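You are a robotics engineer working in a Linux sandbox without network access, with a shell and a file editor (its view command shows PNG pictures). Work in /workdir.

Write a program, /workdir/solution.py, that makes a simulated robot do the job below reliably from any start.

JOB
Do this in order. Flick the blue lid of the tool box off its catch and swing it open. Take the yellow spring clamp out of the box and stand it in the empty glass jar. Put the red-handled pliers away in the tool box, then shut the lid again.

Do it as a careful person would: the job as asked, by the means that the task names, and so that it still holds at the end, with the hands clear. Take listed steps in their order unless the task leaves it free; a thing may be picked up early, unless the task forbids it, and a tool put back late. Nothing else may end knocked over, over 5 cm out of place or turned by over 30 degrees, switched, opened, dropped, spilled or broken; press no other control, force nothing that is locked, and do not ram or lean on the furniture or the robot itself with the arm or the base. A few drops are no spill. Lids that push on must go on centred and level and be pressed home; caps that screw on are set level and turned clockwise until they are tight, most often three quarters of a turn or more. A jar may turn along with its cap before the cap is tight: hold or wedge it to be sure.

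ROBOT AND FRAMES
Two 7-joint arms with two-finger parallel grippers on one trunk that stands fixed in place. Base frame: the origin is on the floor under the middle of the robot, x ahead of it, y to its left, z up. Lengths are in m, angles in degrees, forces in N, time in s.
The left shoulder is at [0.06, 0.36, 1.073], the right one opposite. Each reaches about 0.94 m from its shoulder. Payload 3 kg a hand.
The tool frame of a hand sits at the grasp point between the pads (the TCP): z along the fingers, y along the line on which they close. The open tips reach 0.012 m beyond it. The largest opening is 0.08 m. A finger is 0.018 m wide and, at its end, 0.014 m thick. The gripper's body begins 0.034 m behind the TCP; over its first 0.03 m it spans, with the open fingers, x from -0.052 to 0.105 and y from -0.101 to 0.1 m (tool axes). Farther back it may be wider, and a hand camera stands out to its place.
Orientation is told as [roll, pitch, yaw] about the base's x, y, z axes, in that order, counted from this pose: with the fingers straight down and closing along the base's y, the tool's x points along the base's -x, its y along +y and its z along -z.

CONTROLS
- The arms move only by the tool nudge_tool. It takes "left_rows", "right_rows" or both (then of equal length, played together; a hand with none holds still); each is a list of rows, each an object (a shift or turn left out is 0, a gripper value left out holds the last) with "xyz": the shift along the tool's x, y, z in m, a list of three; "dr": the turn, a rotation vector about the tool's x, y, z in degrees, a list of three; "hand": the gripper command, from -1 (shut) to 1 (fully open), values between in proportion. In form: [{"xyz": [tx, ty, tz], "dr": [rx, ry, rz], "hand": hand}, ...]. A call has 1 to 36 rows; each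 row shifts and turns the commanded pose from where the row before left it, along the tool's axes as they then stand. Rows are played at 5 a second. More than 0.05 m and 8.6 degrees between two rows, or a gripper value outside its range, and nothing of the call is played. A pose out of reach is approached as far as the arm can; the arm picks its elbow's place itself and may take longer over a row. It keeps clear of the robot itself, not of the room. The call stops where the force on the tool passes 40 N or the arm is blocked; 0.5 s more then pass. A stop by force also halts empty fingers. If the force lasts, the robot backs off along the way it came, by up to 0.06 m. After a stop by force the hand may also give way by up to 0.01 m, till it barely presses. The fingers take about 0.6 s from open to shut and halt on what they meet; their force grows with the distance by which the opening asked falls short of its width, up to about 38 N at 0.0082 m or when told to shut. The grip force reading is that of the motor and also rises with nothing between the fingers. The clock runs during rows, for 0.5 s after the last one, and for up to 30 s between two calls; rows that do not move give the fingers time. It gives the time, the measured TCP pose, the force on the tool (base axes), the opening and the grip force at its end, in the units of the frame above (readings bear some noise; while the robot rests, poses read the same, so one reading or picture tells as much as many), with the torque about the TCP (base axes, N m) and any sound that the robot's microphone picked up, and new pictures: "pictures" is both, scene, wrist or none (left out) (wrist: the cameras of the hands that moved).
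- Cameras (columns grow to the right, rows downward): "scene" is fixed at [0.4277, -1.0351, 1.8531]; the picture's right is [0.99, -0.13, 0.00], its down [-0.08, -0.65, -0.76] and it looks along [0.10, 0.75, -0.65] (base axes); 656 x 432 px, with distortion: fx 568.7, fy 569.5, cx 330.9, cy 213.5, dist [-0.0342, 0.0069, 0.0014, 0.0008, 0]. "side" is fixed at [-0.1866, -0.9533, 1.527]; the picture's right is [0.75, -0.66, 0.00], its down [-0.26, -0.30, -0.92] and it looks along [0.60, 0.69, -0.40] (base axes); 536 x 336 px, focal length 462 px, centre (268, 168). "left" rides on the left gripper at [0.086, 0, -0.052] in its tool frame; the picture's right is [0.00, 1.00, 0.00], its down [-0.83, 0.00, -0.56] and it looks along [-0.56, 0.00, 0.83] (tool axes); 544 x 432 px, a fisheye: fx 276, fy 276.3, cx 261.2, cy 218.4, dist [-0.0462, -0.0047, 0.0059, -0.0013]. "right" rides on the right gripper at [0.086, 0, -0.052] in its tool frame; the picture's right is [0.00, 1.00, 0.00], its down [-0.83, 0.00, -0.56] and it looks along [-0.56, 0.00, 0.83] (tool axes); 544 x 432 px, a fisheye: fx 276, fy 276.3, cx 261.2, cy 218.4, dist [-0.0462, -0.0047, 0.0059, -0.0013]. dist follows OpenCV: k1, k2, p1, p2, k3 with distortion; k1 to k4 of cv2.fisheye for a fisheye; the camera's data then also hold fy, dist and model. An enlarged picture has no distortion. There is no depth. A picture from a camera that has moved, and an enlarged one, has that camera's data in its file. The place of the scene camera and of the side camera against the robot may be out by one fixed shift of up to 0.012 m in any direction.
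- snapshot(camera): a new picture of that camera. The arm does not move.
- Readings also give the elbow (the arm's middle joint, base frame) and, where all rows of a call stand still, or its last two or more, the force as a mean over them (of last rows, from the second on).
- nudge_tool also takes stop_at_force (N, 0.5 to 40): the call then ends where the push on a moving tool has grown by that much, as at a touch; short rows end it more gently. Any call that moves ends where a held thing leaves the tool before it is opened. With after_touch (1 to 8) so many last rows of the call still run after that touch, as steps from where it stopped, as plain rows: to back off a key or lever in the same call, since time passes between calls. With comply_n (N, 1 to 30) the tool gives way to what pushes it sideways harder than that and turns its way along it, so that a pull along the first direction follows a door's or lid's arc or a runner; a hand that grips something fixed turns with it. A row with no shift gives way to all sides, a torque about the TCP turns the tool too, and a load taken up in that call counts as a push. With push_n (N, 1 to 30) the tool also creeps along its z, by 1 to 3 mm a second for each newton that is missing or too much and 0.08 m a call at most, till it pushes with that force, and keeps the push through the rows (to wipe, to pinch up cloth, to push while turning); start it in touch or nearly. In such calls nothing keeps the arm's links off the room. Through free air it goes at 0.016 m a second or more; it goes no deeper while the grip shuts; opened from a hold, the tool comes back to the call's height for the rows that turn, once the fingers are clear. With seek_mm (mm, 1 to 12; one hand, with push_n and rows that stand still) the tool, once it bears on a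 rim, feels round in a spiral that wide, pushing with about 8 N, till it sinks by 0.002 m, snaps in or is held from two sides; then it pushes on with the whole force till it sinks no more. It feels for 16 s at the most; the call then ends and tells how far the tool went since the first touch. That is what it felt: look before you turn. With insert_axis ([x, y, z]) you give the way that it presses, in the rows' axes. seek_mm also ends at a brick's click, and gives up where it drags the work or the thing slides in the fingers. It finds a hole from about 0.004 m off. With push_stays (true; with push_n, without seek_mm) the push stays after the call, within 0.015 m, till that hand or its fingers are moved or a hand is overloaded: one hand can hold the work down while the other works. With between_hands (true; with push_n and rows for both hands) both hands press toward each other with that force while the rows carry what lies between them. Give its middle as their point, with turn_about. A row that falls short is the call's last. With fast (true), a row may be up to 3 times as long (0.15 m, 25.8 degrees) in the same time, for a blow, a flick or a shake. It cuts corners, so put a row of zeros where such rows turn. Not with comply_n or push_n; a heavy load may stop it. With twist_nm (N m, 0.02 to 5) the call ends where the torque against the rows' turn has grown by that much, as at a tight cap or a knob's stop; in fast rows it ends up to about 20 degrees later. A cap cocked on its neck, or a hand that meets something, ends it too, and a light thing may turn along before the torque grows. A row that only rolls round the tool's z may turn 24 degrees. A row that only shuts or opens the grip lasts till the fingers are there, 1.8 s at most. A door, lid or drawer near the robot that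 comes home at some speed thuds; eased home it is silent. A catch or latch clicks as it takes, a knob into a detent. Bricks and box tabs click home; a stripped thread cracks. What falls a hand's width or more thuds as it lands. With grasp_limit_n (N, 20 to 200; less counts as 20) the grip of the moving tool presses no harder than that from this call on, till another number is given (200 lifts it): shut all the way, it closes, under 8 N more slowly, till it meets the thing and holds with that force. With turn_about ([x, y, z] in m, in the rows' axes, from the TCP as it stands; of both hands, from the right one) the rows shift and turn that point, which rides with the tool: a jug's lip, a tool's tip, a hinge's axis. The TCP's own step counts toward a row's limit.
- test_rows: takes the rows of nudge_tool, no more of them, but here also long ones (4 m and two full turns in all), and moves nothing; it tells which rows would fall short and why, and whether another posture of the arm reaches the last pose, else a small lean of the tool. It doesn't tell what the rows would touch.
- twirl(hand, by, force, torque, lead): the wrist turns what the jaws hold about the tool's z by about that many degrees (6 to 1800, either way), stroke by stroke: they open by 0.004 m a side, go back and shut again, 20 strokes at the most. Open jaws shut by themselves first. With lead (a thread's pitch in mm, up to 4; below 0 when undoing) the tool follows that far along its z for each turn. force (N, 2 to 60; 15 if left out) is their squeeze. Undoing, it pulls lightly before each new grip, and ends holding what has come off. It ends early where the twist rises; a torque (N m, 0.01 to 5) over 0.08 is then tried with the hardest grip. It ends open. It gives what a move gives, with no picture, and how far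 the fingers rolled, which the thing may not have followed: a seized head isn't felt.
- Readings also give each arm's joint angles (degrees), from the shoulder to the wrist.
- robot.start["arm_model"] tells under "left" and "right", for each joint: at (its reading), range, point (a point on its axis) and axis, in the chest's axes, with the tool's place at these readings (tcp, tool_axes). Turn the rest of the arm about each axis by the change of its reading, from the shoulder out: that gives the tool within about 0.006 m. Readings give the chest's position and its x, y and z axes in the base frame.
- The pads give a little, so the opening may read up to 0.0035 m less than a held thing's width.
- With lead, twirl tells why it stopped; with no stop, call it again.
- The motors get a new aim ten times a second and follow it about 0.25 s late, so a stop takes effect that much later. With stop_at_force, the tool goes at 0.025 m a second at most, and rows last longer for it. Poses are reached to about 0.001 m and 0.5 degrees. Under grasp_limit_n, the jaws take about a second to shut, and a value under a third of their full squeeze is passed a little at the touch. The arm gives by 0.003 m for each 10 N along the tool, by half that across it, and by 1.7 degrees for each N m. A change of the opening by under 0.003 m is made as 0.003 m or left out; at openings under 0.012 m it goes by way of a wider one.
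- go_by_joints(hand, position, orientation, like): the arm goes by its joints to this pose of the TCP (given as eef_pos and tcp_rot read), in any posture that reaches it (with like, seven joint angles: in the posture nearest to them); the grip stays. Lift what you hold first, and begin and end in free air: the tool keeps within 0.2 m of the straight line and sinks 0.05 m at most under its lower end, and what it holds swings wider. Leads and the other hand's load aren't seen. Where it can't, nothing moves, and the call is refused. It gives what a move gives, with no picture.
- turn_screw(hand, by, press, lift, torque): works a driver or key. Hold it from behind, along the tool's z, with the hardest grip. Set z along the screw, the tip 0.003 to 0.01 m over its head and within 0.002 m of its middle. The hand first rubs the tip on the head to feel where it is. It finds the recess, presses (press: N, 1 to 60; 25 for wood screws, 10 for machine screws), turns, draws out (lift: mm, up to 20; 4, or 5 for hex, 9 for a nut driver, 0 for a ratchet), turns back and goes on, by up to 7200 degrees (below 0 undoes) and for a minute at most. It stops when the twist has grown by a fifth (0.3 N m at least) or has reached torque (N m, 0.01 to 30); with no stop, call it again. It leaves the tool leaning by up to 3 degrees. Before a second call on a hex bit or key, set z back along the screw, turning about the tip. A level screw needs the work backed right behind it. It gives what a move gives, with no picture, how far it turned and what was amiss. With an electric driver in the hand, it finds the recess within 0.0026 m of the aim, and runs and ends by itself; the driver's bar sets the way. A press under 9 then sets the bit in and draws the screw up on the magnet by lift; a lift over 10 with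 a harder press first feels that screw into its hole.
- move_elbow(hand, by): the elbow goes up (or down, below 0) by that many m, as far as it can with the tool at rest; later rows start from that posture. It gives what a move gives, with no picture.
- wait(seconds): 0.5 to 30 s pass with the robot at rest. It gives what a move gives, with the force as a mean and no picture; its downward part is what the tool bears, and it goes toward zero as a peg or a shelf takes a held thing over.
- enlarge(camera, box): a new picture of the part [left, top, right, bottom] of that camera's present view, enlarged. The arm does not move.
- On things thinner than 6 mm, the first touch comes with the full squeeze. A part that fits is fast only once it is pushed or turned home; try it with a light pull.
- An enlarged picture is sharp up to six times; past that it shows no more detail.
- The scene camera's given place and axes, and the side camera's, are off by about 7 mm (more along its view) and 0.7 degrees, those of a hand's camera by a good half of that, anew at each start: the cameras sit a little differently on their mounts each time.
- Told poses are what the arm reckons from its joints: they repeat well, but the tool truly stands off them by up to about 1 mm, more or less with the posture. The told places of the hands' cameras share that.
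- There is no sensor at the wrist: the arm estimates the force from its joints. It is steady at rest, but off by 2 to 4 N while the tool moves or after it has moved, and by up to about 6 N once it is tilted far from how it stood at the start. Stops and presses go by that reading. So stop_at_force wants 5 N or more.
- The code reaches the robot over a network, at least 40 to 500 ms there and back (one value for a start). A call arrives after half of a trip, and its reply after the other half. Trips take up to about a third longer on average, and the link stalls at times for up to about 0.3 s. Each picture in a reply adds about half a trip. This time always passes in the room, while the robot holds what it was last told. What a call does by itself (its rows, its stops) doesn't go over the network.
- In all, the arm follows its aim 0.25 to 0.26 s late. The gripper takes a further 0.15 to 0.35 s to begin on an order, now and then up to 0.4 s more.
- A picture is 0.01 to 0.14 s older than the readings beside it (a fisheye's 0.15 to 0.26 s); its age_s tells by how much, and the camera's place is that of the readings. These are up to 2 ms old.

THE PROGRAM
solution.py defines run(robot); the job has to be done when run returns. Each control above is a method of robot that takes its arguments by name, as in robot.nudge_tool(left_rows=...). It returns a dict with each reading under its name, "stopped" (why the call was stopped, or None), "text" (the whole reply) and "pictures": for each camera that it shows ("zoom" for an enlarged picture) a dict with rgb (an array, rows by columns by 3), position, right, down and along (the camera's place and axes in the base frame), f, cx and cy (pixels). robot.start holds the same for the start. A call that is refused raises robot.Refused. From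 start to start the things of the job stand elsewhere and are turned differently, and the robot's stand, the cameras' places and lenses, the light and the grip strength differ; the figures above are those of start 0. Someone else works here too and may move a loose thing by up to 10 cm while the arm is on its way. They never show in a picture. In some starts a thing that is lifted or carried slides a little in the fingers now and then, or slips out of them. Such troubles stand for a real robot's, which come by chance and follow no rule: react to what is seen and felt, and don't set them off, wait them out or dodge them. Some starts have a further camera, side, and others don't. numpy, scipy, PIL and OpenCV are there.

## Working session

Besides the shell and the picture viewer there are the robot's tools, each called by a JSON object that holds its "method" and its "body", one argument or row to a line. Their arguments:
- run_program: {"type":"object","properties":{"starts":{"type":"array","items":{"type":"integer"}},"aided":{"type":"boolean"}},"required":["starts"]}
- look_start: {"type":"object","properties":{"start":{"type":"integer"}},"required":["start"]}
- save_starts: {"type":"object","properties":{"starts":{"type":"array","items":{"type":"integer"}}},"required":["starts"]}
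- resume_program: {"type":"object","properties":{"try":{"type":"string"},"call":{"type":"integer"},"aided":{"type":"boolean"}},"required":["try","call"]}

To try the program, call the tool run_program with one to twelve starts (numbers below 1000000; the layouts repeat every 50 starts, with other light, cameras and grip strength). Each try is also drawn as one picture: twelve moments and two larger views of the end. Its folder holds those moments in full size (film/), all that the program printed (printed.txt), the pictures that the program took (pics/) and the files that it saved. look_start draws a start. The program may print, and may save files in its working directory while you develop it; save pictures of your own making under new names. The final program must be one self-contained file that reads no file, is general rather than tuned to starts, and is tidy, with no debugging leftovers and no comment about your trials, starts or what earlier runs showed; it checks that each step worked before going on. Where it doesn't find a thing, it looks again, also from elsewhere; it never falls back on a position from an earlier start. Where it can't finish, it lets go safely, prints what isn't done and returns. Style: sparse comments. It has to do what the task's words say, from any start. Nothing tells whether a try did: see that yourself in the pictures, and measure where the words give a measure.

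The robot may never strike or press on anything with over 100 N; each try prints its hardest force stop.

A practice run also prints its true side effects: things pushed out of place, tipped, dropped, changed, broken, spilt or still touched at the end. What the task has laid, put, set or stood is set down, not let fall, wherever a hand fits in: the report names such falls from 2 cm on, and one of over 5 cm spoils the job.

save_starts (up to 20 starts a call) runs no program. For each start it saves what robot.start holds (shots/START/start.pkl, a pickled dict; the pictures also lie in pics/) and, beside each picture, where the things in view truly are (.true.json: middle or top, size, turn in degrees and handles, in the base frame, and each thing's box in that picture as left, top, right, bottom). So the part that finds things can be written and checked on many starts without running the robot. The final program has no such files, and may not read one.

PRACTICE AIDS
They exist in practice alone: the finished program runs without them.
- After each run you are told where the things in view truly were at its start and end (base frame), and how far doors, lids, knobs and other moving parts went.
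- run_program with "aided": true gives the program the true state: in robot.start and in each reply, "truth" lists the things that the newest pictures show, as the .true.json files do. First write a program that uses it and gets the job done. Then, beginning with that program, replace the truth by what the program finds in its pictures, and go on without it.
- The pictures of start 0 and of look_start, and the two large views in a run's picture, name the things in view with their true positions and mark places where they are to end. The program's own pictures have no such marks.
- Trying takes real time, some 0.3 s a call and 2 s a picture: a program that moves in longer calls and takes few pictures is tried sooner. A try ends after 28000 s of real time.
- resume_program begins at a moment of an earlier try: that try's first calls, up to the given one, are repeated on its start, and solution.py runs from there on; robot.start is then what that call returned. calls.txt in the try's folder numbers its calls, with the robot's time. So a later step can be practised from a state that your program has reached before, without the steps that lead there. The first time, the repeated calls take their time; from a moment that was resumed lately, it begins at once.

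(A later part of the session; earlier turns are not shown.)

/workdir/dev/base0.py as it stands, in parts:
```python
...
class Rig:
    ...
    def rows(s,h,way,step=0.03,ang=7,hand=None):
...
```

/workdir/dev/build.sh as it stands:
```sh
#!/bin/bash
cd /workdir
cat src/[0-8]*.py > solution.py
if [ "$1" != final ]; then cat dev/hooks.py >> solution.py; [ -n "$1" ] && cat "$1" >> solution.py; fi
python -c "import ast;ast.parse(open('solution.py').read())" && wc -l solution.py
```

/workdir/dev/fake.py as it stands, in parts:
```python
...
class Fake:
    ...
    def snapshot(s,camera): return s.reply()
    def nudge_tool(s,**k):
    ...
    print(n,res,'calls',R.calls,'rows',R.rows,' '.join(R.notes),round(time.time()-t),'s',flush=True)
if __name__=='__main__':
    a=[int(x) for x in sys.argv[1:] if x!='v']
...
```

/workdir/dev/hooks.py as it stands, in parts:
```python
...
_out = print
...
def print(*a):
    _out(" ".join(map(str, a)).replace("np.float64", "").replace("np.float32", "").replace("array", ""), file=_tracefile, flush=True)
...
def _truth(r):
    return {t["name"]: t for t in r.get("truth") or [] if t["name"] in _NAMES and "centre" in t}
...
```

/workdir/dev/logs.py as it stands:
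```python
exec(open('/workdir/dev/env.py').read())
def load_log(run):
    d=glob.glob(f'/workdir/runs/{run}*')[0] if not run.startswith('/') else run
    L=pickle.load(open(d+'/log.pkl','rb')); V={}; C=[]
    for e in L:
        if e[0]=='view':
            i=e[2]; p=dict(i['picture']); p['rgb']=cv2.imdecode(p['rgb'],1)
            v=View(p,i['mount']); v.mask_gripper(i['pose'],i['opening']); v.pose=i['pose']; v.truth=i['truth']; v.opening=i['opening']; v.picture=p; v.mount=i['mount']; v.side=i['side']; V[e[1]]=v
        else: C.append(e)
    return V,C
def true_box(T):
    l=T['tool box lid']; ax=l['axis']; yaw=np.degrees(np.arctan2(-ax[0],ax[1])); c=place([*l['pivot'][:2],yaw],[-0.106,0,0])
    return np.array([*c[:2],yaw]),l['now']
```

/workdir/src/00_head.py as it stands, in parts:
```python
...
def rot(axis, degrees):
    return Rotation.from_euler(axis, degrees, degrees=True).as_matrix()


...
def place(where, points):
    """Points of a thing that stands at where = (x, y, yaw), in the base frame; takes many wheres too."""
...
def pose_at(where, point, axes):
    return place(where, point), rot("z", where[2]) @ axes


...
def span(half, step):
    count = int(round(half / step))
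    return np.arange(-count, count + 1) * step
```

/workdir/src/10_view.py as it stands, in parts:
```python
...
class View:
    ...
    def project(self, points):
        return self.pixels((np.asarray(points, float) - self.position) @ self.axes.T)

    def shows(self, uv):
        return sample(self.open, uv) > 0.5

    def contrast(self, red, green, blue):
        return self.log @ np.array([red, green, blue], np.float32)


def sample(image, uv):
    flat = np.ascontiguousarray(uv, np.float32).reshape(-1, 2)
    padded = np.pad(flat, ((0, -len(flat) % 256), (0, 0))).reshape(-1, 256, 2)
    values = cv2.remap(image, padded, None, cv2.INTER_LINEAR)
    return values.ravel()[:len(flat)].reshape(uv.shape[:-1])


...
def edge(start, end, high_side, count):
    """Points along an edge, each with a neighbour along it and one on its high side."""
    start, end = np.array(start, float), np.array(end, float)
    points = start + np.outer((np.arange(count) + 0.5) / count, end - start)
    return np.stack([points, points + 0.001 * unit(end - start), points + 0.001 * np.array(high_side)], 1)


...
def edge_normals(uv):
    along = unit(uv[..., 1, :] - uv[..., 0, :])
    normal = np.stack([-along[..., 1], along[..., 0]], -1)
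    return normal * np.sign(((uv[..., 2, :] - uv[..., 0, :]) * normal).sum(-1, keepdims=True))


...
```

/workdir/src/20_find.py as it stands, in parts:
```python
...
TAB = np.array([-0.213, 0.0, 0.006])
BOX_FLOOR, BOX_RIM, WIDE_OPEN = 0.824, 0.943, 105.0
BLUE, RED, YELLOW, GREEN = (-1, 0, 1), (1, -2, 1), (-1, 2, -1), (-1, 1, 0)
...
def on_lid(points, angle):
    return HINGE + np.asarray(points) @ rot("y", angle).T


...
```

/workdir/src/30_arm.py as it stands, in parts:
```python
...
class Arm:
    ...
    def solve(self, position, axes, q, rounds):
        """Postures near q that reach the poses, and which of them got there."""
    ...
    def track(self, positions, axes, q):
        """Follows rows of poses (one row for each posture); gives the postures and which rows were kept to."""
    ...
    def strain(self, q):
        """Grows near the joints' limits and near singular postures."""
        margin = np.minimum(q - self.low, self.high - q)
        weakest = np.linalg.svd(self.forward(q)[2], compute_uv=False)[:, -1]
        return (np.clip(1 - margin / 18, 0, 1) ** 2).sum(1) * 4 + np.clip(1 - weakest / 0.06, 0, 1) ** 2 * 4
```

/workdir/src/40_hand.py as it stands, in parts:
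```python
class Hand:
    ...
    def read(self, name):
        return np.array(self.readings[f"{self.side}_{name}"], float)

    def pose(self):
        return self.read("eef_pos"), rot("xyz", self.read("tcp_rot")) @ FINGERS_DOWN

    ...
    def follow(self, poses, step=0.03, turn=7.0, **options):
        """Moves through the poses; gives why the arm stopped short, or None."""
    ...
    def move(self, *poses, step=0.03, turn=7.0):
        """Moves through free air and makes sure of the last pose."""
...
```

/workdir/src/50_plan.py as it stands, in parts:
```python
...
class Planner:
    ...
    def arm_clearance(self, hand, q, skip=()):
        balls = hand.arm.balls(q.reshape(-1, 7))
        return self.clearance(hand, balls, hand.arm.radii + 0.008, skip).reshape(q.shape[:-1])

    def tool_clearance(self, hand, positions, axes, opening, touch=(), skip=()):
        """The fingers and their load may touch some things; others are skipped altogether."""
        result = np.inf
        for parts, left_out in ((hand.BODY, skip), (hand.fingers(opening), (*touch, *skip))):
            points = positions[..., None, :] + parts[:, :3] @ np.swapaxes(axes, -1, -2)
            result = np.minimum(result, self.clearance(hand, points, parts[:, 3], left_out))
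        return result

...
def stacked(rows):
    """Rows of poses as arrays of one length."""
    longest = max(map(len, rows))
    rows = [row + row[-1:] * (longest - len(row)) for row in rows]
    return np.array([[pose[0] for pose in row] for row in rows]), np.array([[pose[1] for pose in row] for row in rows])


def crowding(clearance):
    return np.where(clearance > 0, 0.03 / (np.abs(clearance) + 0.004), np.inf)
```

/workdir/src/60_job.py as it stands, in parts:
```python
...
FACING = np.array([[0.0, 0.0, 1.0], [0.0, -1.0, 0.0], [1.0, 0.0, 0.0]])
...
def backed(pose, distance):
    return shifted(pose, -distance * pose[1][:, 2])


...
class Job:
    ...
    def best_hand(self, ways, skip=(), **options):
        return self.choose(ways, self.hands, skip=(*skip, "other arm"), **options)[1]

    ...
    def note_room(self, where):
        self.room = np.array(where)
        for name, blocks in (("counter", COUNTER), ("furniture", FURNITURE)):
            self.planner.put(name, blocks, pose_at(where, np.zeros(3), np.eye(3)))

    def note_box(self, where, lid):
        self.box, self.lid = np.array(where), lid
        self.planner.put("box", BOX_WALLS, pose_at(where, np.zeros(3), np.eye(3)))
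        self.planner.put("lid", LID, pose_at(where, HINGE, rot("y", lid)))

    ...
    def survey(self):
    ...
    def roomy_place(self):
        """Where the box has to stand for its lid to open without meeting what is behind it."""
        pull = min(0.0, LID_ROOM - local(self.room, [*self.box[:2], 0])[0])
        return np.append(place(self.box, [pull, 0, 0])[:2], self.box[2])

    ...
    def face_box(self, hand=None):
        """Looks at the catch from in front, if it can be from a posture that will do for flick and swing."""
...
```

View /tmp/a.png

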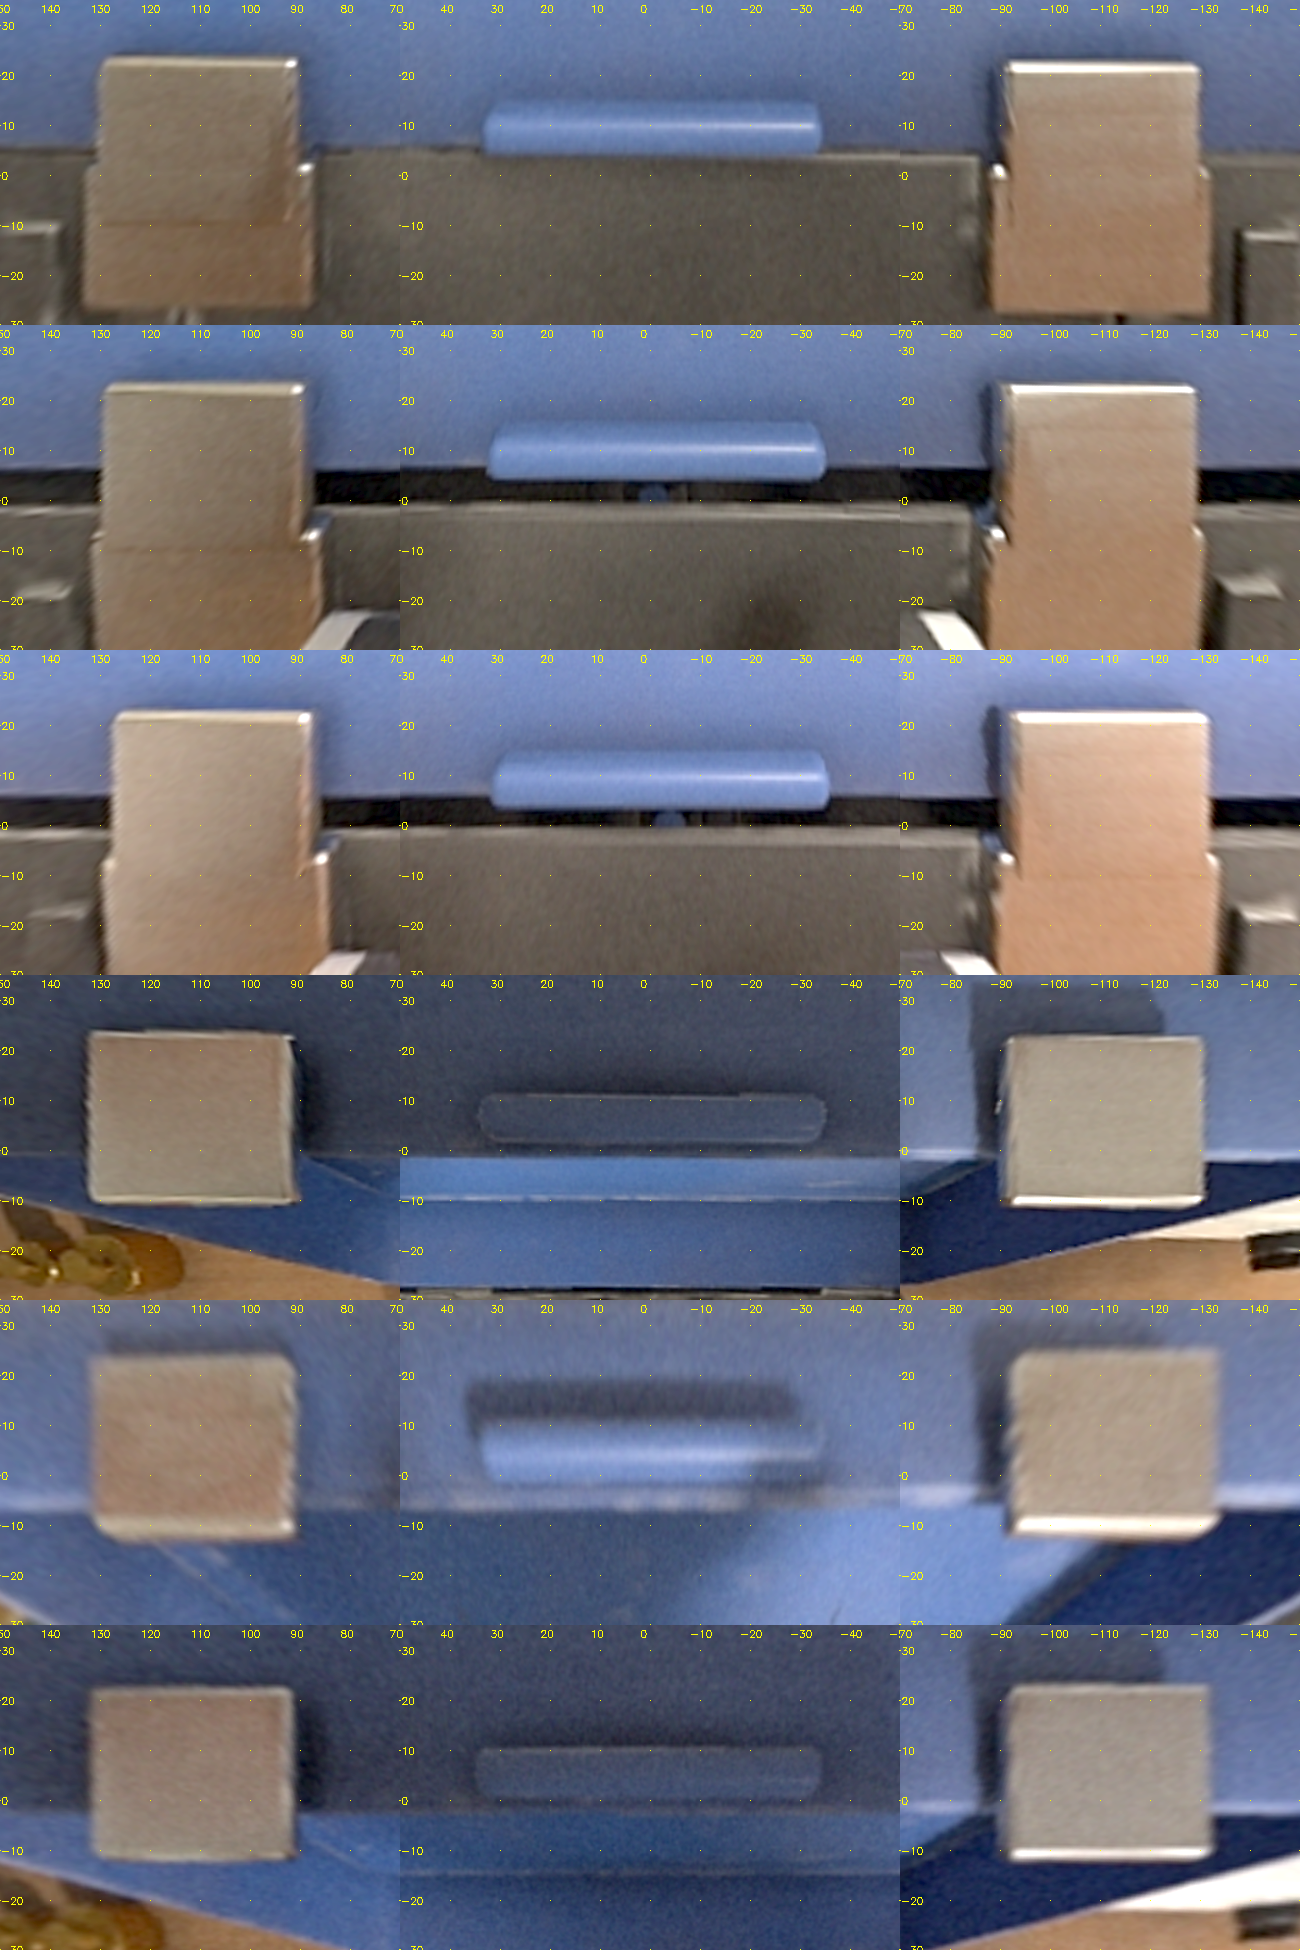

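```bash
cd /workdir && cat > dev/x1.py <<'E'

def _run(robot):
    job = Job(robot); job.survey(); hand = job.face_box()
    job.note_room(job.box)
    def pivot():
        r = robot.snapshot(camera=hand.side); return _truth(r)["tool box lid"]["pivot"][0]
    box = job.box.copy()
    for y, z in ((0, 0.95), (0.06, 0.957), (0.06, 0.932), (0.0, 0.932), (0.06, 0.885), (0.0, 0.95), (0.06, 0.957)):
        p = pivot(); box[0] = p - 0.106
        hand.move(pose_at(box, [-0.15, y, z], FACING))
        hand.move(pose_at(box, [-0.128, y, z], FACING))
        hand.follow([pose_at(box, [-0.110 if z > 0.9 else -0.105, y, z], FACING)], step=0.002)
        tip = hand.pose()[0][0] + 0.012
        hand.move(pose_at(box, [-0.15, y, z], FACING))
        l = _truth(robot.snapshot(camera=hand.side))["tool box lid"]
        _out(y, z, "tip rel hinge", round(tip - l["pivot"][0] + l["axis"][0] * -y, 4), l["axis"], l["pivot"])
E
dev/build.sh dev/x1.py; cat runs/023_start27/calls.txt | sed -n 40,60p | cut -c1-150
```

```text
1334 solution.py
```

{"method": "run_program", "body": {
  "starts": [0],
  "aided": true
}}

```text
start 0: the program ran to its end; ended at 77 s after 46 calls; force stops 0; side effects: none; picture: runs/024_start0/film.png
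truly, at the start (base frame, m): tool box lid middle [0.679, 0.0, 0.987], turned to -0.0 degrees (shut 0.0, open 105.0); preserving jar middle [0.61, -0.373, 0.876], turned -143.0 degrees; pliers middle [0.56, 0.346, 0.828], turned 86.0 degrees; cheese safe right door middle [0.439, 0.57, 1.3], turned to 0.0 degrees (shut 0.0, open 95.0)
truly, at the end (base frame, m): tool box lid middle [0.709, -0.007, 0.987], turned to -0.0 degrees (shut 0.0, open 105.0); preserving jar middle [0.61, -0.373, 0.876], turned -143.0 degrees; pliers middle [0.56, 0.346, 0.828], turned 86.0 degrees; tool box middle [0.71, -0.007, 0.881], turned -94.0 degrees; jam table spoon drawer middle [0.759, -0.092, 0.715], slid to 0.0 (shut 0.0, open 0.352); jam table lid drawer middle [0.759, 0.271, 0.715], slid to 0.0 (shut 0.0, open 0.352); slow cooker lid middle [0.963, 0.09, 1.025], turned -90.0 degrees; slow cooker middle [0.963, 0.09, 0.91], turned -90.0 degrees; left hot plate heat dial middle [0.793, -0.265, 0.863], turned to 210.0 degrees (shut 210.0, open 0.0)
truly, parts that move: tool box lid turns from 0 (shut) to 105 (open) degrees: -0 at the start, -0 to -0 on the way, -0 at the end; cheese safe right door turns from 0 (shut) to 95 (open) degrees: 0 at the start, 0 to 0 on the way, 0 at the end; slow cooker heat dial turns from 210 (shut) to 0 (open) degrees: 210 at the start, 209.9 to 210 on the way, 209.9 at the end; jam table spoon drawer slides from 0 (shut) to 352 (open) mm: 0 at the start, 0 to 0 on the way, 0 at the end; left hot plate heat dial turns from 210 (shut) to 0 (open) degrees: 210 at the start, 210 to 210 on the way, 210 at the end; jam table lid drawer slides from 0 (shut) to 352 (open) mm: 0 at the start, 0 to 0 on the way, 0 at the end
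0 0.95 tip rel hinge -0.2164 [0.0, 1.0, 0.0] [0.797, -0.001, 0.945]
0.06 0.957 tip rel hinge -0.2098 [0.01, 1.0, 0.0] [0.802, -0.003, 0.944]
0.06 0.932 tip rel hinge -0.2102 [0.02, 1.0, 0.0] [0.806, -0.005, 0.944]
0.0 0.932 tip rel hinge -0.2106 [0.02, 1.0, 0.0] [0.809, -0.005, 0.944]
0.06 0.885 tip rel hinge -0.2083 [0.05, 1.0, 0.0] [0.814, -0.011, 0.944]
0.0 0.95 tip rel hinge -0.2163 [0.07, 1.0, 0.0] [0.816, -0.014, 0.944]
0.06 0.957 tip rel hinge -0.2103 [0.07, 1.0, 0.0] [0.816, -0.014, 0.944]
```

```bash
cd /workdir && tail -6 runs/023_start27/calls.txt | cut -c1-200; grep -h "op 0.06\|op 0.07\|opening" runs/01[5-9]*/printed.txt runs/020*/printed.txt | cut -c1-200 | head -40; cat > solution.py <<'E'
def run(robot):
    def say(tag,r):
        T={t['name']:t for t in r.get('truth') or []}
        print(tag,r['right_eef_pos'],r['right_opening'],r['right_finger_force'],r['right_ft_force'],(r['stopped'] or '')[:70])
    def grip(w,n=2): say(f'grip {w}',robot.nudge_tool(right_rows=[{'hand':w/0.04-1}]*n))
    def lift(): 
        say('up',robot.nudge_tool(right_rows=[{'xyz':[0,0,-0.004]}]*5)); 
    def down(): say('down',robot.nudge_tool(right_rows=[{'xyz':[0,0,0.004]}]*5))
    for w in (0.076,0.073,0.070,0.067,0.064): grip(w)
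    grip(0.08); grip(0.070); grip(0.070); grip(0.08); grip(0.068); grip(0.068); grip(0.072); grip(0.08); grip(0.071); grip(0.068); lift(); lift(); lift()
    print(robot.snapshot(camera='right')['text'])
E
```

```text
32 68.5 s nudge_tool
33 70.5 s nudge_tool
34 72.0 s nudge_tool
35 73.7 s nudge_tool
36 74.8 s nudge_tool
37 75.9 s nudge_tool
right 17.1 [0.539, -0.0006, 0.9608] [-97.5, 90.0, 82.2] F [0.3, 3.4, 2.3] op 0.0797 0.2 q [46.9, 18.4, 3.5, 134.7, -126.7, 74.0, -22.0] None 
right 19.7 [0.5694, -0.0001, 0.965] [-4.7, 89.0, 175.2] F [-3.6, 2.5, 3.8] op 0.0797 0.1 q [44.9, 19.7, 2.2, 130.7, -128.8, 69.9, -23.1] None 
right 22.8 [0.5698, -0.0002, 0.965] [-4.2, 88.8, 175.8] F [-1.0, 3.1, 3.6] op 0.0699 37.8 q [44.8, 19.6, 2.2, 130.7, -128.9, 69.5, -23.1] None 
right 24.4 [0.5549, -0.0005, 0.9937] [0.2, 85.2, 179.7] F [2.3, 3.3, -0.7] op 0.0699 37.7 q [44.5, 13.3, 3.0, 132.9, -124.8, 64.2, -27.8] None 
right 28.7 [0.6188, -0.0007, 1.1084] [0.0, 70.1, 179.7] F [0.0, 2.9, -0.3] op 0.0699 38.1 q [37.5, 6.0, -0.5, 119.3, -105.2, 36.1, -56.9] None 
right 32.9 [0.736, -0.0014, 1.1667] [-0.2, 54.0, 179.6] F [-2.1, -0.2, 3.9] op 0.0699 38.3 q [27.4, 18.8, 2.1, 94.9, -58.2, 28.5, -107.2] None 
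right 35.9 [0.7923, -0.0015, 1.1688] [-0.3, 47.4, 179.4] F [-1.0, -1.3, 6.3] op 0.0699 37.6 q [22.4, 29.2, 7.4, 78.6, -43.1, 35.8, -124.7] None 
right 38.3 [0.8151, -0.0017, 1.1655] [-0.3, 44.6, 179.4] F [0.6, 0.6, 6.9] op 0.0699 37.9 q [21.1, 34.7, 9.4, 69.8, -38.7, 40.4, -130.6] None 
right 40.5 [0.8265, -0.002, 1.1627] [-0.3, 43.5, 179.4] F [0.6, -0.6, 6.8] op 0.0699 37.8 q [20.8, 37.8, 10.1, 65.0, -37.1, 42.7, -133.0] None 
right 45.0 [0.827, -0.002, 1.1627] [-0.3, 43.5, 179.4] F [-1.7, 0.8, 1.8] op 0.0799 0.1 q [20.8, 37.9, 10.2, 64.8, -37.1, 42.7, -133.1] None 
right 47.2 [0.7762, -0.0025, 1.1836] [-0.3, 43.6, 179.4] F [0.6, 2.0, 1.8] op 0.0799 0.1 q [20.9, 26.7, 10.4, 79.2, -38.6, 40.5, -128.7] None 
right 49.8 [0.5997, -0.0497, 1.1508] [-0.2, 30.3, 179.9] F [0.8, 0.1, 1.8] op 0.0799 0.0 q [17.4, -1.6, 15.0, 117.2, -23.8, 40.5, -132.5] None 
right 54.8 [0.6006, -0.0498, 1.1502] [-0.2, 0.2, 0.1] F [0.1, -1.0, -0.7] op 0.0799 0.1 q [36.6, 11.5, -7.5, 92.0, 1.5, 76.8, 28.8] None 
right 58.9 [0.69, -0.0009, 1.0005] [0.1, -0.1, 0.2] F [-0.7, -0.6, -0.4] op 0.0799 0.1 q [36.1, 36.0, -8.8, 77.4, 5.7, 66.9, 26.6] None 
right 61.5 [0.6903, -0.0003, 0.9011] [0.2, -0.2, 0.2] F [-1.2, -0.3, 0.1] op 0.0799 0.0 q [35.6, 42.1, -7.7, 82.1, 6.3, 56.0, 26.2] None 
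right 65.7 [0.6904, -0.0003, 0.8385] [0.1, -0.1, 0.2] F [-0.7, -1.1, 1.0] op 0.0799 0.1 q [35.1, 47.7, -7.0, 82.1, 6.7, 50.5, 26.0] None 
right 68.2 [0.6903, -0.0003, 0.8388] [0.2, -0.2, -0.2] F [-1.0, -1.3, 1.3] op 0.0629 11.9 q [35.2, 47.6, -7.0, 82.1, 6.8, 50.4, 26.3] stopped in row 2 (right hand): the held thing left the tool; the c
right 63.9 [0.6903, -0.0006, 0.8398] [0.1, -0.2, -0.3] F [0.1, -0.7, 0.2] op 0.0799 0.0 q [35.2, 47.5, -7.1, 82.2, 6.8, 50.5, 26.4] None 
right 65.5 [0.6956, -0.0011, 0.8393] [0.1, -0.1, -0.3] F [-0.6, -0.9, -0.8] op 0.0799 0.2 q [34.8, 48.4, -7.0, 80.6, 6.8, 51.2, 26.2] None 
right 67.8 [0.6964, -0.0011, 0.8396] [0.1, -0.1, -0.3] F [-1.1, -1.1, -0.5] op 0.0678 9.7 q [34.8, 48.5, -7.0, 80.4, 6.8, 51.3, 26.2] stopped in row 2 (right hand): the held thing left the tool; the c
right 70.1 [0.6965, -0.0012, 0.8396] [0.1, -0.1, -0.3] F [-1.1, -1.0, -0.6] op 0.0678 9.9 q [34.8, 48.5, -7.0, 80.4, 6.8, 51.3, 26.2] None 
right 72.3 [0.6901, -0.0014, 0.9992] [0.1, -0.2, -0.3] F [-0.6, -0.7, -2.5] op 0.0678 10.1 q [35.2, 35.8, -7.6, 77.7, 4.8, 66.6, 27.5] None 
right 75.6 [0.6493, -0.1001, 1.149] [0.2, -0.2, -0.3] F [-1.2, -1.2, -3.4] op 0.0678 9.8 q [31.9, 15.3, -9.4, 87.1, 2.6, 77.5, 22.5] None 
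right 80.6 [0.6065, -0.3766, 1.1204] [-5.8, -90.0, 51.0] F [-0.2, 3.1, 0.3] op 0.0678 9.8 q [-14.4, -6.4, -4.2, 140.9, 108.8, 71.2, -137.8] None 
right 82.2 [0.6063, -0.3767, 1.0493] [-41.2, -90.0, 85.8] F [1.0, 2.2, 2.2] op 0.0678 9.8 q [-14.5, 2.2, -4.8, 141.8, 111.6, 75.1, -146.9] None 
right 86.3 [0.6064, -0.3765, 1.0198] [-18.3, -89.9, 62.9] F [-0.2, 2.7, 3.1] op 0.0678 9.9 q [-14.7, 6.3, -4.9, 141.5, 112.4, 76.9, -150.3] None 
right 90.4 [0.6061, -0.3764, 0.9895] [-8.0, -89.9, 52.7] F [-0.9, 2.2, 1.8] op 0.0678 9.6 q [-19.9, 10.8, 0.0, 140.8, 112.7, 78.0, -154.0] None 
right 94.3 [0.6063, -0.376, 0.9601] [-19.2, -90.0, 63.9] F [-1.2, 2.7, 4.3] op 0.0678 8.9 q [-20.0, 15.5, -0.1, 139.7, 113.1, 79.6, -157.3] None 
right 97.3 [0.606, -0.3764, 0.9455] [-13.1, -90.0, 57.7] F [-0.4, 1.9, 4.0] op 0.0678 9.1 q [-20.1, 17.8, -0.2, 139.1, 113.2, 80.4, -158.9] None 
right 100.1 [0.6063, -0.3762, 0.9408] [-134.8, -89.7, 179.5] F [-0.3, 3.1, 4.4] op 0.0678 9.2 q [-20.1, 18.7, -0.2, 138.8, 113.4, 81.0, -159.7] stopped in row 5 (right hand): the force on the tool cha
right 103.3 [0.6062, -0.3762, 0.9398] [66.9, -90.0, -22.2] F [0.0, 1.4, 3.1] op 0.0797 0.1 q [-20.1, 18.7, -0.3, 138.8, 113.3, 80.7, -159.3] None 
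right 106.5 [0.5638, -0.419, 0.9409] [54.0, -90.0, -9.0] F [0.0, 2.6, 4.0] op 0.0797 0.1 q [-24.3, 16.5, -4.4, 142.6, 105.8, 85.3, -159.4] None 
right 109.2 [0.5354, -0.4472, 1.0397] [43.9, -89.8, 1.2] F [-1.2, 3.2, 0.9] op 0.0797 0.1 q [-26.5, -0.9, -7.5, 147.7, 98.9, 83.8, -147.0] None 
right 82.6 [0.6036, -0.3799, 1.0991] [-0.2, -57.0, 44.7] F [-1.1, 1.6, 2.7] op 0.0678 9.5 q [-17.8, -10.8, 6.6, 137.0, 78.2, 46.1, -110.9] None 
right 84.8 [0.6032, -0.3798, 1.0591] [-0.3, -57.2, 44.9] F [-1.0, 1.1, 1.5] op 0.0678 9.6 q [-17.2, -7.0, 6.4, 138.2, 83.0, 44.7, -117.8] None 
right 89.5 [0.6038, -0.3793, 1.0189] [-0.3, -57.1, 44.9] F [-1.4, 1.6, 1.8] op 0.0678 9.1 q [-16.7, -2.5, 6.4, 138.6, 87.8, 43.6, -124.6] None 
right 93.6 [0.6038, -0.3794, 0.9882] [-0.2, -57.1, 44.8] F [-1.3, 2.0, 3.0] op 0.0678 9.5 q [-16.5, 1.2, 6.3, 138.5, 91.4, 43.2, -129.8] None 
right 96.8 [0.604, -0.3789, 0.9686] [-0.2, -57.1, 44.8] F [0.2, 1.8, 1.3] op 0.0678 10.0 q [-16.5, 3.8, 6.3, 138.2, 93.8, 43.1, -133.1] None 
right 99.8 [0.6042, -0.3788, 0.9535] [-0.3, -57.1, 44.8] F [-0.1, 1.8, 3.0] op 0.0678 9.3 q [-16.4, 5.8, 6.2, 137.9, 95.4, 43.1, -135.7] None 
right 102.8 [0.6035, -0.3802, 0.9464] [-0.1, -57.1, 44.7] F [-1.3, -0.1, 3.2] op 0.0673 7.0 q [-16.5, 6.7, 6.1, 137.8, 96.0, 43.3, -136.7] stopped in row 6 (right hand): the force on the tool changed 
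```

{"method": "resume_program", "body": {
  "try": "023_start27",
  "call": 34,
  "aided": true
}}

```text
start 27: the program ran to its end; ended at 101 s after 19 calls; force stops 0; side effects: spring clamp is still touched; spring clamp/arm is still touched; picture: runs/025_start27/film.png
truly, at the start (base frame, m): tool box lid middle [0.679, 0.0, 0.987], turned to -0.0 degrees (shut 0.0, open 105.0); preserving jar middle [0.592, -0.41, 0.876], turned -92.0 degrees; pliers middle [0.55, 0.325, 0.828], turned 93.0 degrees; cheese safe right door middle [0.439, 0.57, 1.3], turned to 0.0 degrees (shut 0.0, open 95.0)
truly, at the end (base frame, m): tool box lid middle [0.842, -0.002, 1.037], turned to 105.0 degrees (shut 0.0, open 105.0); spring clamp middle [0.664, -0.022, 0.877], turned -175.0 degrees; preserving jar middle [0.592, -0.41, 0.876], turned -92.0 degrees; pliers middle [0.55, 0.325, 0.828], turned 93.0 degrees; tool box top [0.667, -0.002, 0.824], turned -90.0 degrees; tool box middle [0.667, -0.002, 0.881], turned -90.0 degrees; cheese safe right door middle [0.439, 0.57, 1.3], turned to 0.0 degrees (shut 0.0, open 95.0); cheese safe left door middle [0.141, 0.57, 1.3], turned to 0.0 degrees (shut 0.0, open 95.0); slow cooker middle [0.963, 0.09, 0.91], turned -90.0 degrees; left hot plate heat dial middle [0.793, -0.265, 0.863], turned to 210.0 degrees (shut 210.0, open 0.0); slow cooker lid middle [0.963, 0.09, 1.025], turned -90.0 degrees; wheel of hard cheese middle [0.26, 0.69, 1.096], turned 180.0 degrees
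truly, parts that move: tool box lid turns from 0 (shut) to 105 (open) degrees: -0 at the start, -0 to 105 on the way, 105 at the end; cheese safe right door turns from 0 (shut) to 95 (open) degrees: 0 at the start, 0 to 0 on the way, 0 at the end; cheese safe left door turns from 0 (shut) to 95 (open) degrees: 0 at the start, 0 to 0 on the way, 0 at the end; left hot plate heat dial turns from 210 (shut) to 0 (open) degrees: 210 at the start, 210 to 210 on the way, 210 at the end; raisins tin lid turns from 0 (shut) to 105 (open) degrees: -0 at the start, -0 to -0 on the way, -0 at the end; vanilla tin lid turns from 0 (shut) to 105 (open) degrees: -0 at the start, -0 to -0 on the way, -0 at the end; poppy tin lid turns from 0 (shut) to 105 (open) degrees: -0 at the start, -0 to -0 on the way, -0 at the end
grip 0.076 [0.6973, -0.0016, 0.8405] 0.0759 0.2 [-1.2, 2.4, 0.6] 
grip 0.073 [0.6974, -0.0015, 0.8405] 0.0725 8.4 [-1.0, 2.9, 0.5] 
grip 0.07 [0.6974, -0.0015, 0.8405] 0.0635 10.8 [-1.2, 2.7, 0.5] stopped in row 1 (right hand): the held thing left the tool; the comma
grip 0.067 [0.6974, -0.0015, 0.8404] 0.0658 10.2 [-1.3, 2.5, 0.5] stopped in row 1 (right hand): the held thing left the tool; the comma
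grip 0.064 [0.6975, -0.0015, 0.8404] 0.0639 11.1 [-1.3, 2.5, 0.5] stopped in row 2 (right hand): the held thing left the tool; the comma
grip 0.08 [0.6975, -0.0015, 0.8404] 0.08 0.0 [-1.4, 2.4, 0.5] 
grip 0.07 [0.6975, -0.0014, 0.8404] 0.0635 11.1 [-1.5, 2.4, 0.1] stopped in row 2 (right hand): the held thing left the tool; the comma
grip 0.07 [0.6975, -0.0014, 0.8404] 0.0683 9.3 [-1.4, 2.0, -0.1] stopped in row 2 (right hand): the held thing left the tool; the comma
grip 0.08 [0.6975, -0.0014, 0.8404] 0.08 0.0 [-1.5, 1.7, 0.0] 
grip 0.068 [0.6976, -0.0014, 0.8403] 0.0665 10.5 [-1.3, 1.7, 0.0] stopped in row 2 (right hand): the held thing left the tool; the comma
grip 0.068 [0.6976, -0.0014, 0.8403] 0.0665 10.0 [-1.3, 1.8, -0.1] 
grip 0.072 [0.6976, -0.0013, 0.8403] 0.072 9.1 [-1.0, 2.0, -0.4] 
grip 0.08 [0.6977, -0.0013, 0.8403] 0.08 0.1 [-1.5, 1.9, -0.2] 
grip 0.071 [0.6977, -0.0012, 0.8403] 0.0711 8.9 [-1.2, 2.2, -0.2] stopped in row 2 (right hand): the held thing left the tool; the comma
grip 0.068 [0.6979, -0.0012, 0.8405] 0.0667 10.1 [-1.4, 2.1, 0.1] stopped in row 2 (right hand): the held thing left the tool; the comma
up [0.6962, -0.0007, 0.8598] 0.0667 10.1 [-0.9, 2.0, -0.9] 
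up [0.6947, -0.0008, 0.8804] 0.0667 10.2 [-2.0, 2.2, -1.5] 
up [0.6927, -0.0005, 0.9003] 0.0667 9.8 [-1.0, 1.4, -0.9] 
taken
```

```bash
cd /workdir && cat > /tmp/t.py <<'E'
exec(open('/workdir/dev/fake.py').read().split("if __name__")[0])
R=Fake(43,False); R.notes=[]; job=Job(R); job.survey(); job.note_room(R.box); job.note_box(R.box+[0.002,-0.002,0],2.4)
print(job.hands[0].arm.low, job.hands[0].arm.high)
def tab(angle,p0,p1,where):
    axes=rot('y',p0+(p1-p0)*angle/105)@FACING
    return pose_at(where,on_lid(TAB,angle)-axes@[0,0,0.008],axes)
pl=job.planner
for h in job.hands:
  for p0,p1 in ((0,16),(0,32),(0,47),(0,63),(0,80),(10,60),(10,90),(15,90),(20,105),(25,110),(-15,30),(-30,30)):
    for back in (0.04,0.02):
        poses=[backed(tab(2.4,p0,p1,job.box),back)]+[tab(a,p0,p1,job.box+(job.roomy_place()-job.box)*np.clip((a-3)/9,0,1)) for a in np.linspace(2.4,104,35)]
        P,A=stacked([poses]); arm=h.arm
        seeds=np.random.default_rng(0).uniform(arm.low+15,arm.high-15,(600,7))
        q,ok=arm.solve(P[0,0],A[0,0],seeds,30)
        if not ok.any(): print(h.side,p0,p1,back,'no start'); continue
        q=q[ok]; Q,kept=arm.track(np.repeat(P,len(q),0),np.repeat(A,len(q),0),q)
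        if not kept.any(): print(h.side,p0,p1,back,'no track'); continue
        Q=Q[kept]; cl=pl.arm_clearance(h,Q,('lid','other arm')).min(1); st=arm.strain(Q.reshape(-1,7)).reshape(len(Q),-1).max(1)
        c=st+2*crowding(cl); b=c.argmin()
        print(h.side,p0,p1,back,'n',len(Q),'cost',c[b].round(2),'clear',cl[b].round(3),'strain',st[b].round(2),Q[b,0].round(),Q[b,-1].round(), 'tool',pl.tool_clearance(h,P,A,0.08,('box','counter'),('lid','other arm')).min().round(3))
E
python /tmp/t.py
```

```text
[-164.  -99. -164.    6. -164.  -33. -209.] [164.  99. 164. 174. 164. 179. 119.]
right 0 16 0.04 n 161 cost 11.32 clear 0.004 strain 3.54 [ -68.   16.  104.  169. -102.  102.  -17.] [-108.   55.  109.  139. -131.   74.  -79.] tool 0.047
right 0 16 0.02 n 158 cost 7.82 clear 0.01 strain 3.66 [ -67.   25.   97.  170. -111.  110.  -21.] [-107.   58.  109.  140. -132.   76.  -80.] tool 0.047
right 0 32 0.04 n 162 cost 11.45 clear 0.004 strain 3.5 [ -71.   14.  108.  169. -101.  100.  -17.] [-105.   61.  111.  134. -114.   76.  -92.] tool 0.047
right 0 32 0.02 n 160 cost 8.29 clear 0.009 strain 3.74 [ -67.   31.   96.  170. -114.  114.  -23.] [-103.   67.  112.  134. -117.   81.  -94.] tool 0.047
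right 0 47 0.04 n 148 cost 11.43 clear 0.004 strain 3.47 [ -72.   15.  109.  169. -101.  101.  -18.] [-100.   65.  113.  126.  -99.   82. -101.] tool 0.047
right 0 47 0.02 n 146 cost 8.69 clear 0.008 strain 3.78 [ -67.   34.   95.  171. -116.  117.  -24.] [ -97.   72.  114.  127. -103.   89. -102.] tool 0.047
right 0 63 0.04 n 146 cost 11.57 clear 0.003 strain 3.45 [ 106.  -15.  -70.  170. -101.  100.  -18.] [  85.  -66.  -67.  116.  -84.   89. -108.] tool 0.048
right 0 63 0.02 n 143 cost 9.04 clear 0.008 strain 3.83 [ -68.   38.   95.  171. -118.  119.  -26.] [ -91.   74.  116.  116.  -91.   97. -108.] tool 0.048
right 0 80 0.04 n 146 cost 11.85 clear 0.003 strain 3.41 [ 106.  -16.  -69.  170. -101.  100.  -18.] [  92.  -65.  -69.  103.  -71.   98. -114.] tool 0.044
right 0 80 0.02 n 142 cost 9.24 clear 0.007 strain 3.83 [ -68.   39.   95.  171. -119.  119.  -27.] [ -84.   74.  115.  103.  -78.  106. -112.] tool 0.044
right 10 60 0.04 n 154 cost 16.23 clear 0.001 strain 3.21 [ -92.   28.  123.  172. -104.   97.  -29.] [ -98.   61.  112.  118.  -84.   84. -107.] tool 0.05
right 10 60 0.02 n 160 cost 9.19 clear 0.007 strain 3.92 [  99.  -51.  -78.  173. -122.  117.  -38.] [  90.  -78.  -63.  118.  -96.  100. -107.] tool 0.05
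right 10 90 0.04 n 155 cost 16.51 clear 0.0 strain 3.15 [ -93.   29.  124.  172. -104.   96.  -29.] [ -85.   61.  106.   95.  -60.  101. -118.] tool 0.041
right 10 90 0.02 n 163 cost 8.97 clear 0.008 strain 3.82 [ -81.   52.  103.  173. -122.  116.  -39.] [ -78.   76.  116.   94.  -74.  114. -113.] tool 0.041
right 15 90 0.04 n 149 cost 15.61 clear 0.001 strain 3.46 [ -93.   39.  121.  173. -106.   98.  -36.] [ -84.   64.  107.   95.  -62.  103. -117.] tool 0.041
right 15 90 0.02 n 161 cost 8.5 clear 0.009 strain 3.91 [  94.  -58.  -75.  174. -123.  114.  -44.] [ 103.  -78.  -63.   93.  -75.  115. -113.] tool 0.041
right 20 105 0.04 n 151 cost 13.68 clear 0.002 strain 3.72 [ -92.   52.  117.  173. -109.  104.  -43.] [ -74.   68.  107.   79.  -58.  117. -118.] tool 0.052
right 20 105 0.02 n 164 cost 7.9 clear 0.011 strain 3.97 [ -89.   64.  106.  174. -122.  113.  -50.] [ -70.   77.  116.   78.  -67.  124. -114.] tool 0.052
right 25 110 0.04 n 163 cost inf clear -0.016 strain 3.0 [ 11. -29.  12. 172. -87.  50. -42.] [  13.   25.  -46.   77.   22.  104. -166.] tool 0.053
right 25 110 0.02 n 179 cost inf clear -0.01 strain 2.4 [  8. -25.  11. 170. -93.  49. -39.] [  12.   25.  -45.   77.   22.  104. -166.] tool 0.053
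right -15 30 0.04 n 166 cost 7.09 clear 0.012 strain 3.43 [-84. -21. 130. 163. -86.  88.  -3.] [-106.   58.  111.  134. -115.   74.  -89.] tool 0.043
right -15 30 0.02 n 164 cost 7.03 clear 0.013 strain 3.56 [ -32.   30.   64.  165. -112.  129.  -10.] [-105.   61.  111.  135. -116.   76.  -90.] tool 0.043
right -30 30 0.04 n 176 cost 5.93 clear 0.015 strain 2.76 [ 68.  33. -22. 156. -84. 106.   6.] [  63.  -38.  -67.  133. -105.   55.  -83.] tool 0.03
right -30 30 0.02 n 171 cost 5.93 clear 0.015 strain 2.77 [ 67.  31. -25. 157. -88. 106.   6.] [  63.  -38.  -67.  133. -105.   56.  -83.] tool 0.037
left 0 16 0.04 no track
left 0 16 0.02 no track
left 0 32 0.04 no track
left 0 32 0.02 no track
left 0 47 0.04 no track
left 0 47 0.02 no track
left 0 63 0.04 no track
left 0 63 0.02 no track
left 0 80 0.04 no track
left 0 80 0.02 no track
left 10 60 0.04 no track
left 10 60 0.02 no track
left 10 90 0.04 no track
left 10 90 0.02 no track
left 15 90 0.04 no track
left 15 90 0.02 no track
left 20 105 0.04 no track
left 20 105 0.02 no track
left 25 110 0.04 no track
left 25 110 0.02 no track
left -15 30 0.04 no track
left -15 30 0.02 no track
left -30 30 0.04 no track
left -30 30 0.02 no track
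```

```bash
cd /workdir && cat > dev/calib.py <<'E'
exec(open('/workdir/dev/logs.py').read())
def views(runs):
    out=[]
    for run in runs:
        V,C=load_log(run); seen=set()
        for name,tag,a,o in C:
            if name=='fit_box' and tag not in seen:
                seen.add(tag)
                kind='above' if len(a[2][0]) else ('front' if a[1]<30 else 'over')
                out.append((run,tag,kind,V[tag],a))
    return out
def residual(v,E):
    uv=v.project(E); at=uv[:,0]; n=edge_normals(uv); img=v.contrast(*BLUE)
    off=span(9,0.25); prof=sample(img,at[:,None]+off[:,None]*n[:,None]); ans=prof[:,10:]-prof[:,:-10]; off=off[5:-5]
    b=ans.argmax(1); scale=((uv[:,2]-at)*n).sum(1)
    ok=v.shows(at)&(ans.max(1)>0.12)
    return (np.median(off[b][ok]/scale[ok]) if ok.sum()>len(ok)/3 else np.nan), np.median(ans.max(1))
E
cat > /tmp/t.py <<'E'
exec(open('/workdir/dev/calib.py').read())
W=views(['022_start0','023_start3','023_start22','023_start43','023_start45','023_start27','023_start2'])
G={'in':(1,edge([-0.2105,0.091,0.008],[-0.2105,0.091,0.019],[0,-1,0],6)),
'out':(1,edge([-0.2135,0.131,0.008],[-0.2135,0.131,0.019],[0,1,0],6)),
'top':(1,edge([-0.2125,0.097,0.0232],[-0.2125,0.127,0.0232],[0,0,1],6)),
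'bot':(1,edge([-0.2125,0.097,-0.0105],[-0.2125,0.127,-0.0105],[0,0,-1],6)),
'seam':(1,edge([-0.210,0.04,0.0005],[-0.210,0.086,0.0005],[0,0,1],6)),
'seam2':(1,edge([-0.210,0.145,0.0005],[-0.210,0.18,0.0005],[0,0,1],6)),
'skirt':(1,edge([-0.19,0.197,0],[-0.02,0.197,0],[0,-1,0],10)),
'back':(1,edge([-0.002,0.0,0],[-0.002,0.18,0],[-1,0,0],10)),
'rimside':(0,edge([-0.085,0.196,BOX_RIM],[0.085,0.196,BOX_RIM],[0,-1,0],12)),
'rimfront':(0,edge([-0.1037,0.0,BOX_RIM],[-0.1037,0.08,BOX_RIM],[1,0,0],8))}
for kind,names in (('front','in out top seam seam2'),('over','in out top bot skirt back'),('above','skirt back rimside rimfront')):
    print(kind,names); rows=[]
    for run,tag,k,v,a in W:
        if k!=kind or tag==17: continue
        w,ang=true_box(v.truth); row=[];st=[]
        for n in names.split():
            lid,E=G[n]; r=[residual(v,place(w,on_lid(E*s,ang) if lid else E*s)) for s in ([1,1,1],[1,-1,1])]
            row.append((r[0][0]+r[1][0])/2); st.append((r[0][1]+r[1][1])/2)
        rows.append(row); print('  ',run,tag,ang,np.round(row,1),np.round(st,2))
    print('  median',np.nanmedian(rows,0).round(2))
E
python /tmp/t.py
```

```text
front in out top seam seam2
   022_start0 1 -0.0 [-2.1  0.7 -0.9  1.3  1.3] [0.47 0.5  0.58 0.38 0.38]
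   022_start0 2 2.4 [-1.5  0.  -1.  -0.6 -2.8] [0.45 0.5  0.54 0.36 0.32]
   022_start0 3 2.4 [-2.4  0.3 -0.8  0.5 -1.6] [0.43 0.47 0.52 0.35 0.37]
   022_start0 21 -0.0 [-2.3  0.4 -1.   1.3  1.6] [0.46 0.49 0.54 0.36 0.34]
   023_start3 1 -0.0 [-3.3  2.4 -2.   0.1  0.5] [0.55 0.48 0.56 0.32 0.31]
   023_start3 2 2.1 [-2.9  2.  -2.3 -1.5 -3.6] [0.5  0.5  0.59 0.37 0.31]
   023_start3 3 2.1 [-3.7  3.1 -2.5 -1.6 -3.5] [0.46 0.47 0.57 0.31 0.3 ]
   023_start22 1 -0.0 [-2.   1.  -1.5  0.2  0.3] [0.43 0.49 0.53 0.38 0.38]
   023_start22 2 2.1 [-2.3  1.1 -1.6 -1.1 -3.4] [0.45 0.48 0.56 0.38 0.34]
   023_start22 3 2.1 [-2.8  1.5 -1.9 -1.8 -2.7] [0.46 0.45 0.5  0.29 0.32]
   023_start43 1 -0.0 [-2.8  1.2 -0.7  1.3  1.5] [0.44 0.47 0.51 0.38 0.35]
   023_start43 2 1.9 [-2.7  1.6 -1.4 -1.8 -2.8] [0.41 0.47 0.49 0.42 0.42]
   023_start45 1 -0.0 [-2.3  1.1 -1.5  0.2  0.4] [0.48 0.48 0.56 0.38 0.36]
   023_start45 2 2.2 [-1.8  0.5 -1.4 -1.3 -3. ] [0.5  0.48 0.55 0.28 0.31]
   023_start45 3 2.2 [-2.3  0.7 -1.5 -0.3 -1.6] [0.44 0.45 0.59 0.33 0.35]
   023_start27 1 -0.0 [-2.3  2.  -0.4  0.6  1.2] [0.43 0.4  0.5  0.33 0.25]
   023_start27 2 2.4 [-1.8  2.1 -0.8 -0.8 -3.7] [0.42 0.42 0.52 0.26 0.29]
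   023_start27 3 2.4 [-2.6  2.2 -1.  -2.4 -2.3] [0.35 0.38 0.49 0.24 0.28]
   023_start2 1 -0.0 [-2.1  1.8 -0.   1.4  1.9] [0.49 0.43 0.56 0.36 0.32]
   023_start2 2 2.1 [-1.6  1.2  0.5  0.6 -1.5] [0.46 0.43 0.56 0.25 0.29]
   023_start2 3 2.1 [-2.4  1.9 -0.3 -1.2 -1.1] [0.41 0.39 0.66 0.21 0.29]
  median [-2.31  1.19 -0.98 -0.33 -1.57]
over in out top bot skirt back
   022_start0 4 103.7 [-3.3  2.4  1.9  0.6 10.6 -1.7] [0.37 0.45 0.45 0.78 0.86 0.55]
   022_start0 20 104.0 [-2.7  2.1  1.4  1.   9.3 -2.3] [0.44 0.45 0.45 0.78 0.87 0.54]
   023_start3 4 103.9 [-2.8  1.5  0.9  2.   3.6  2.5] [0.48 0.5  0.47 0.86 0.8  0.45]
   023_start22 4 105.0 [-1.4  0.4  0.4  2.3  7.4 -3.7] [0.4  0.45 0.43 0.81 0.75 0.51]
   023_start22 20 105.0 [-3.8  3.2  4.6  1.1  2.9  3.1] [0.39 0.47 0.33 0.58 0.6  0.51]
   023_start45 4 105.0 [ -2.4   1.2   0.7   1.5   3.4 -13.8] [0.49 0.44 0.43 0.7  0.82 0.51]
   023_start27 4 105.0 [-3.   2.9  1.6  1.6  6.5 -6.1] [0.4  0.43 0.41 0.71 0.76 0.46]
   023_start2 4 105.0 [-3.6  3.5  0.7  2.3  1.5 -8.9] [0.41 0.45 0.48 0.75 0.76 0.52]
  median [-2.89  2.24  1.18  1.57  5.05 -3.03]
above skirt back rimside rimfront
   022_start0 5 103.7 [ nan -1.9  0.5 -0.3] [0.21 0.44 0.29 0.29]
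   023_start3 5 103.9 [ 0.7 -2.1 -0.1  nan] [0.54 0.5  0.3  0.  ]
   023_start22 5 105.0 [2.  0.1 0.9 0.1] [0.45 0.38 0.32 0.28]
   023_start45 5 105.0 [ nan -0.5 -1.5  1.2] [0.25 0.52 0.34 0.34]
   023_start27 5 105.0 [ 0.7 -0.7 -1.9  0.7] [0.41 0.52 0.3  0.31]
   023_start2 5 105.0 [ nan -2.3  0.4 -0.8] [0.2  0.51 0.37 0.32]
  median [ 0.72 -1.27  0.14  0.07]
```

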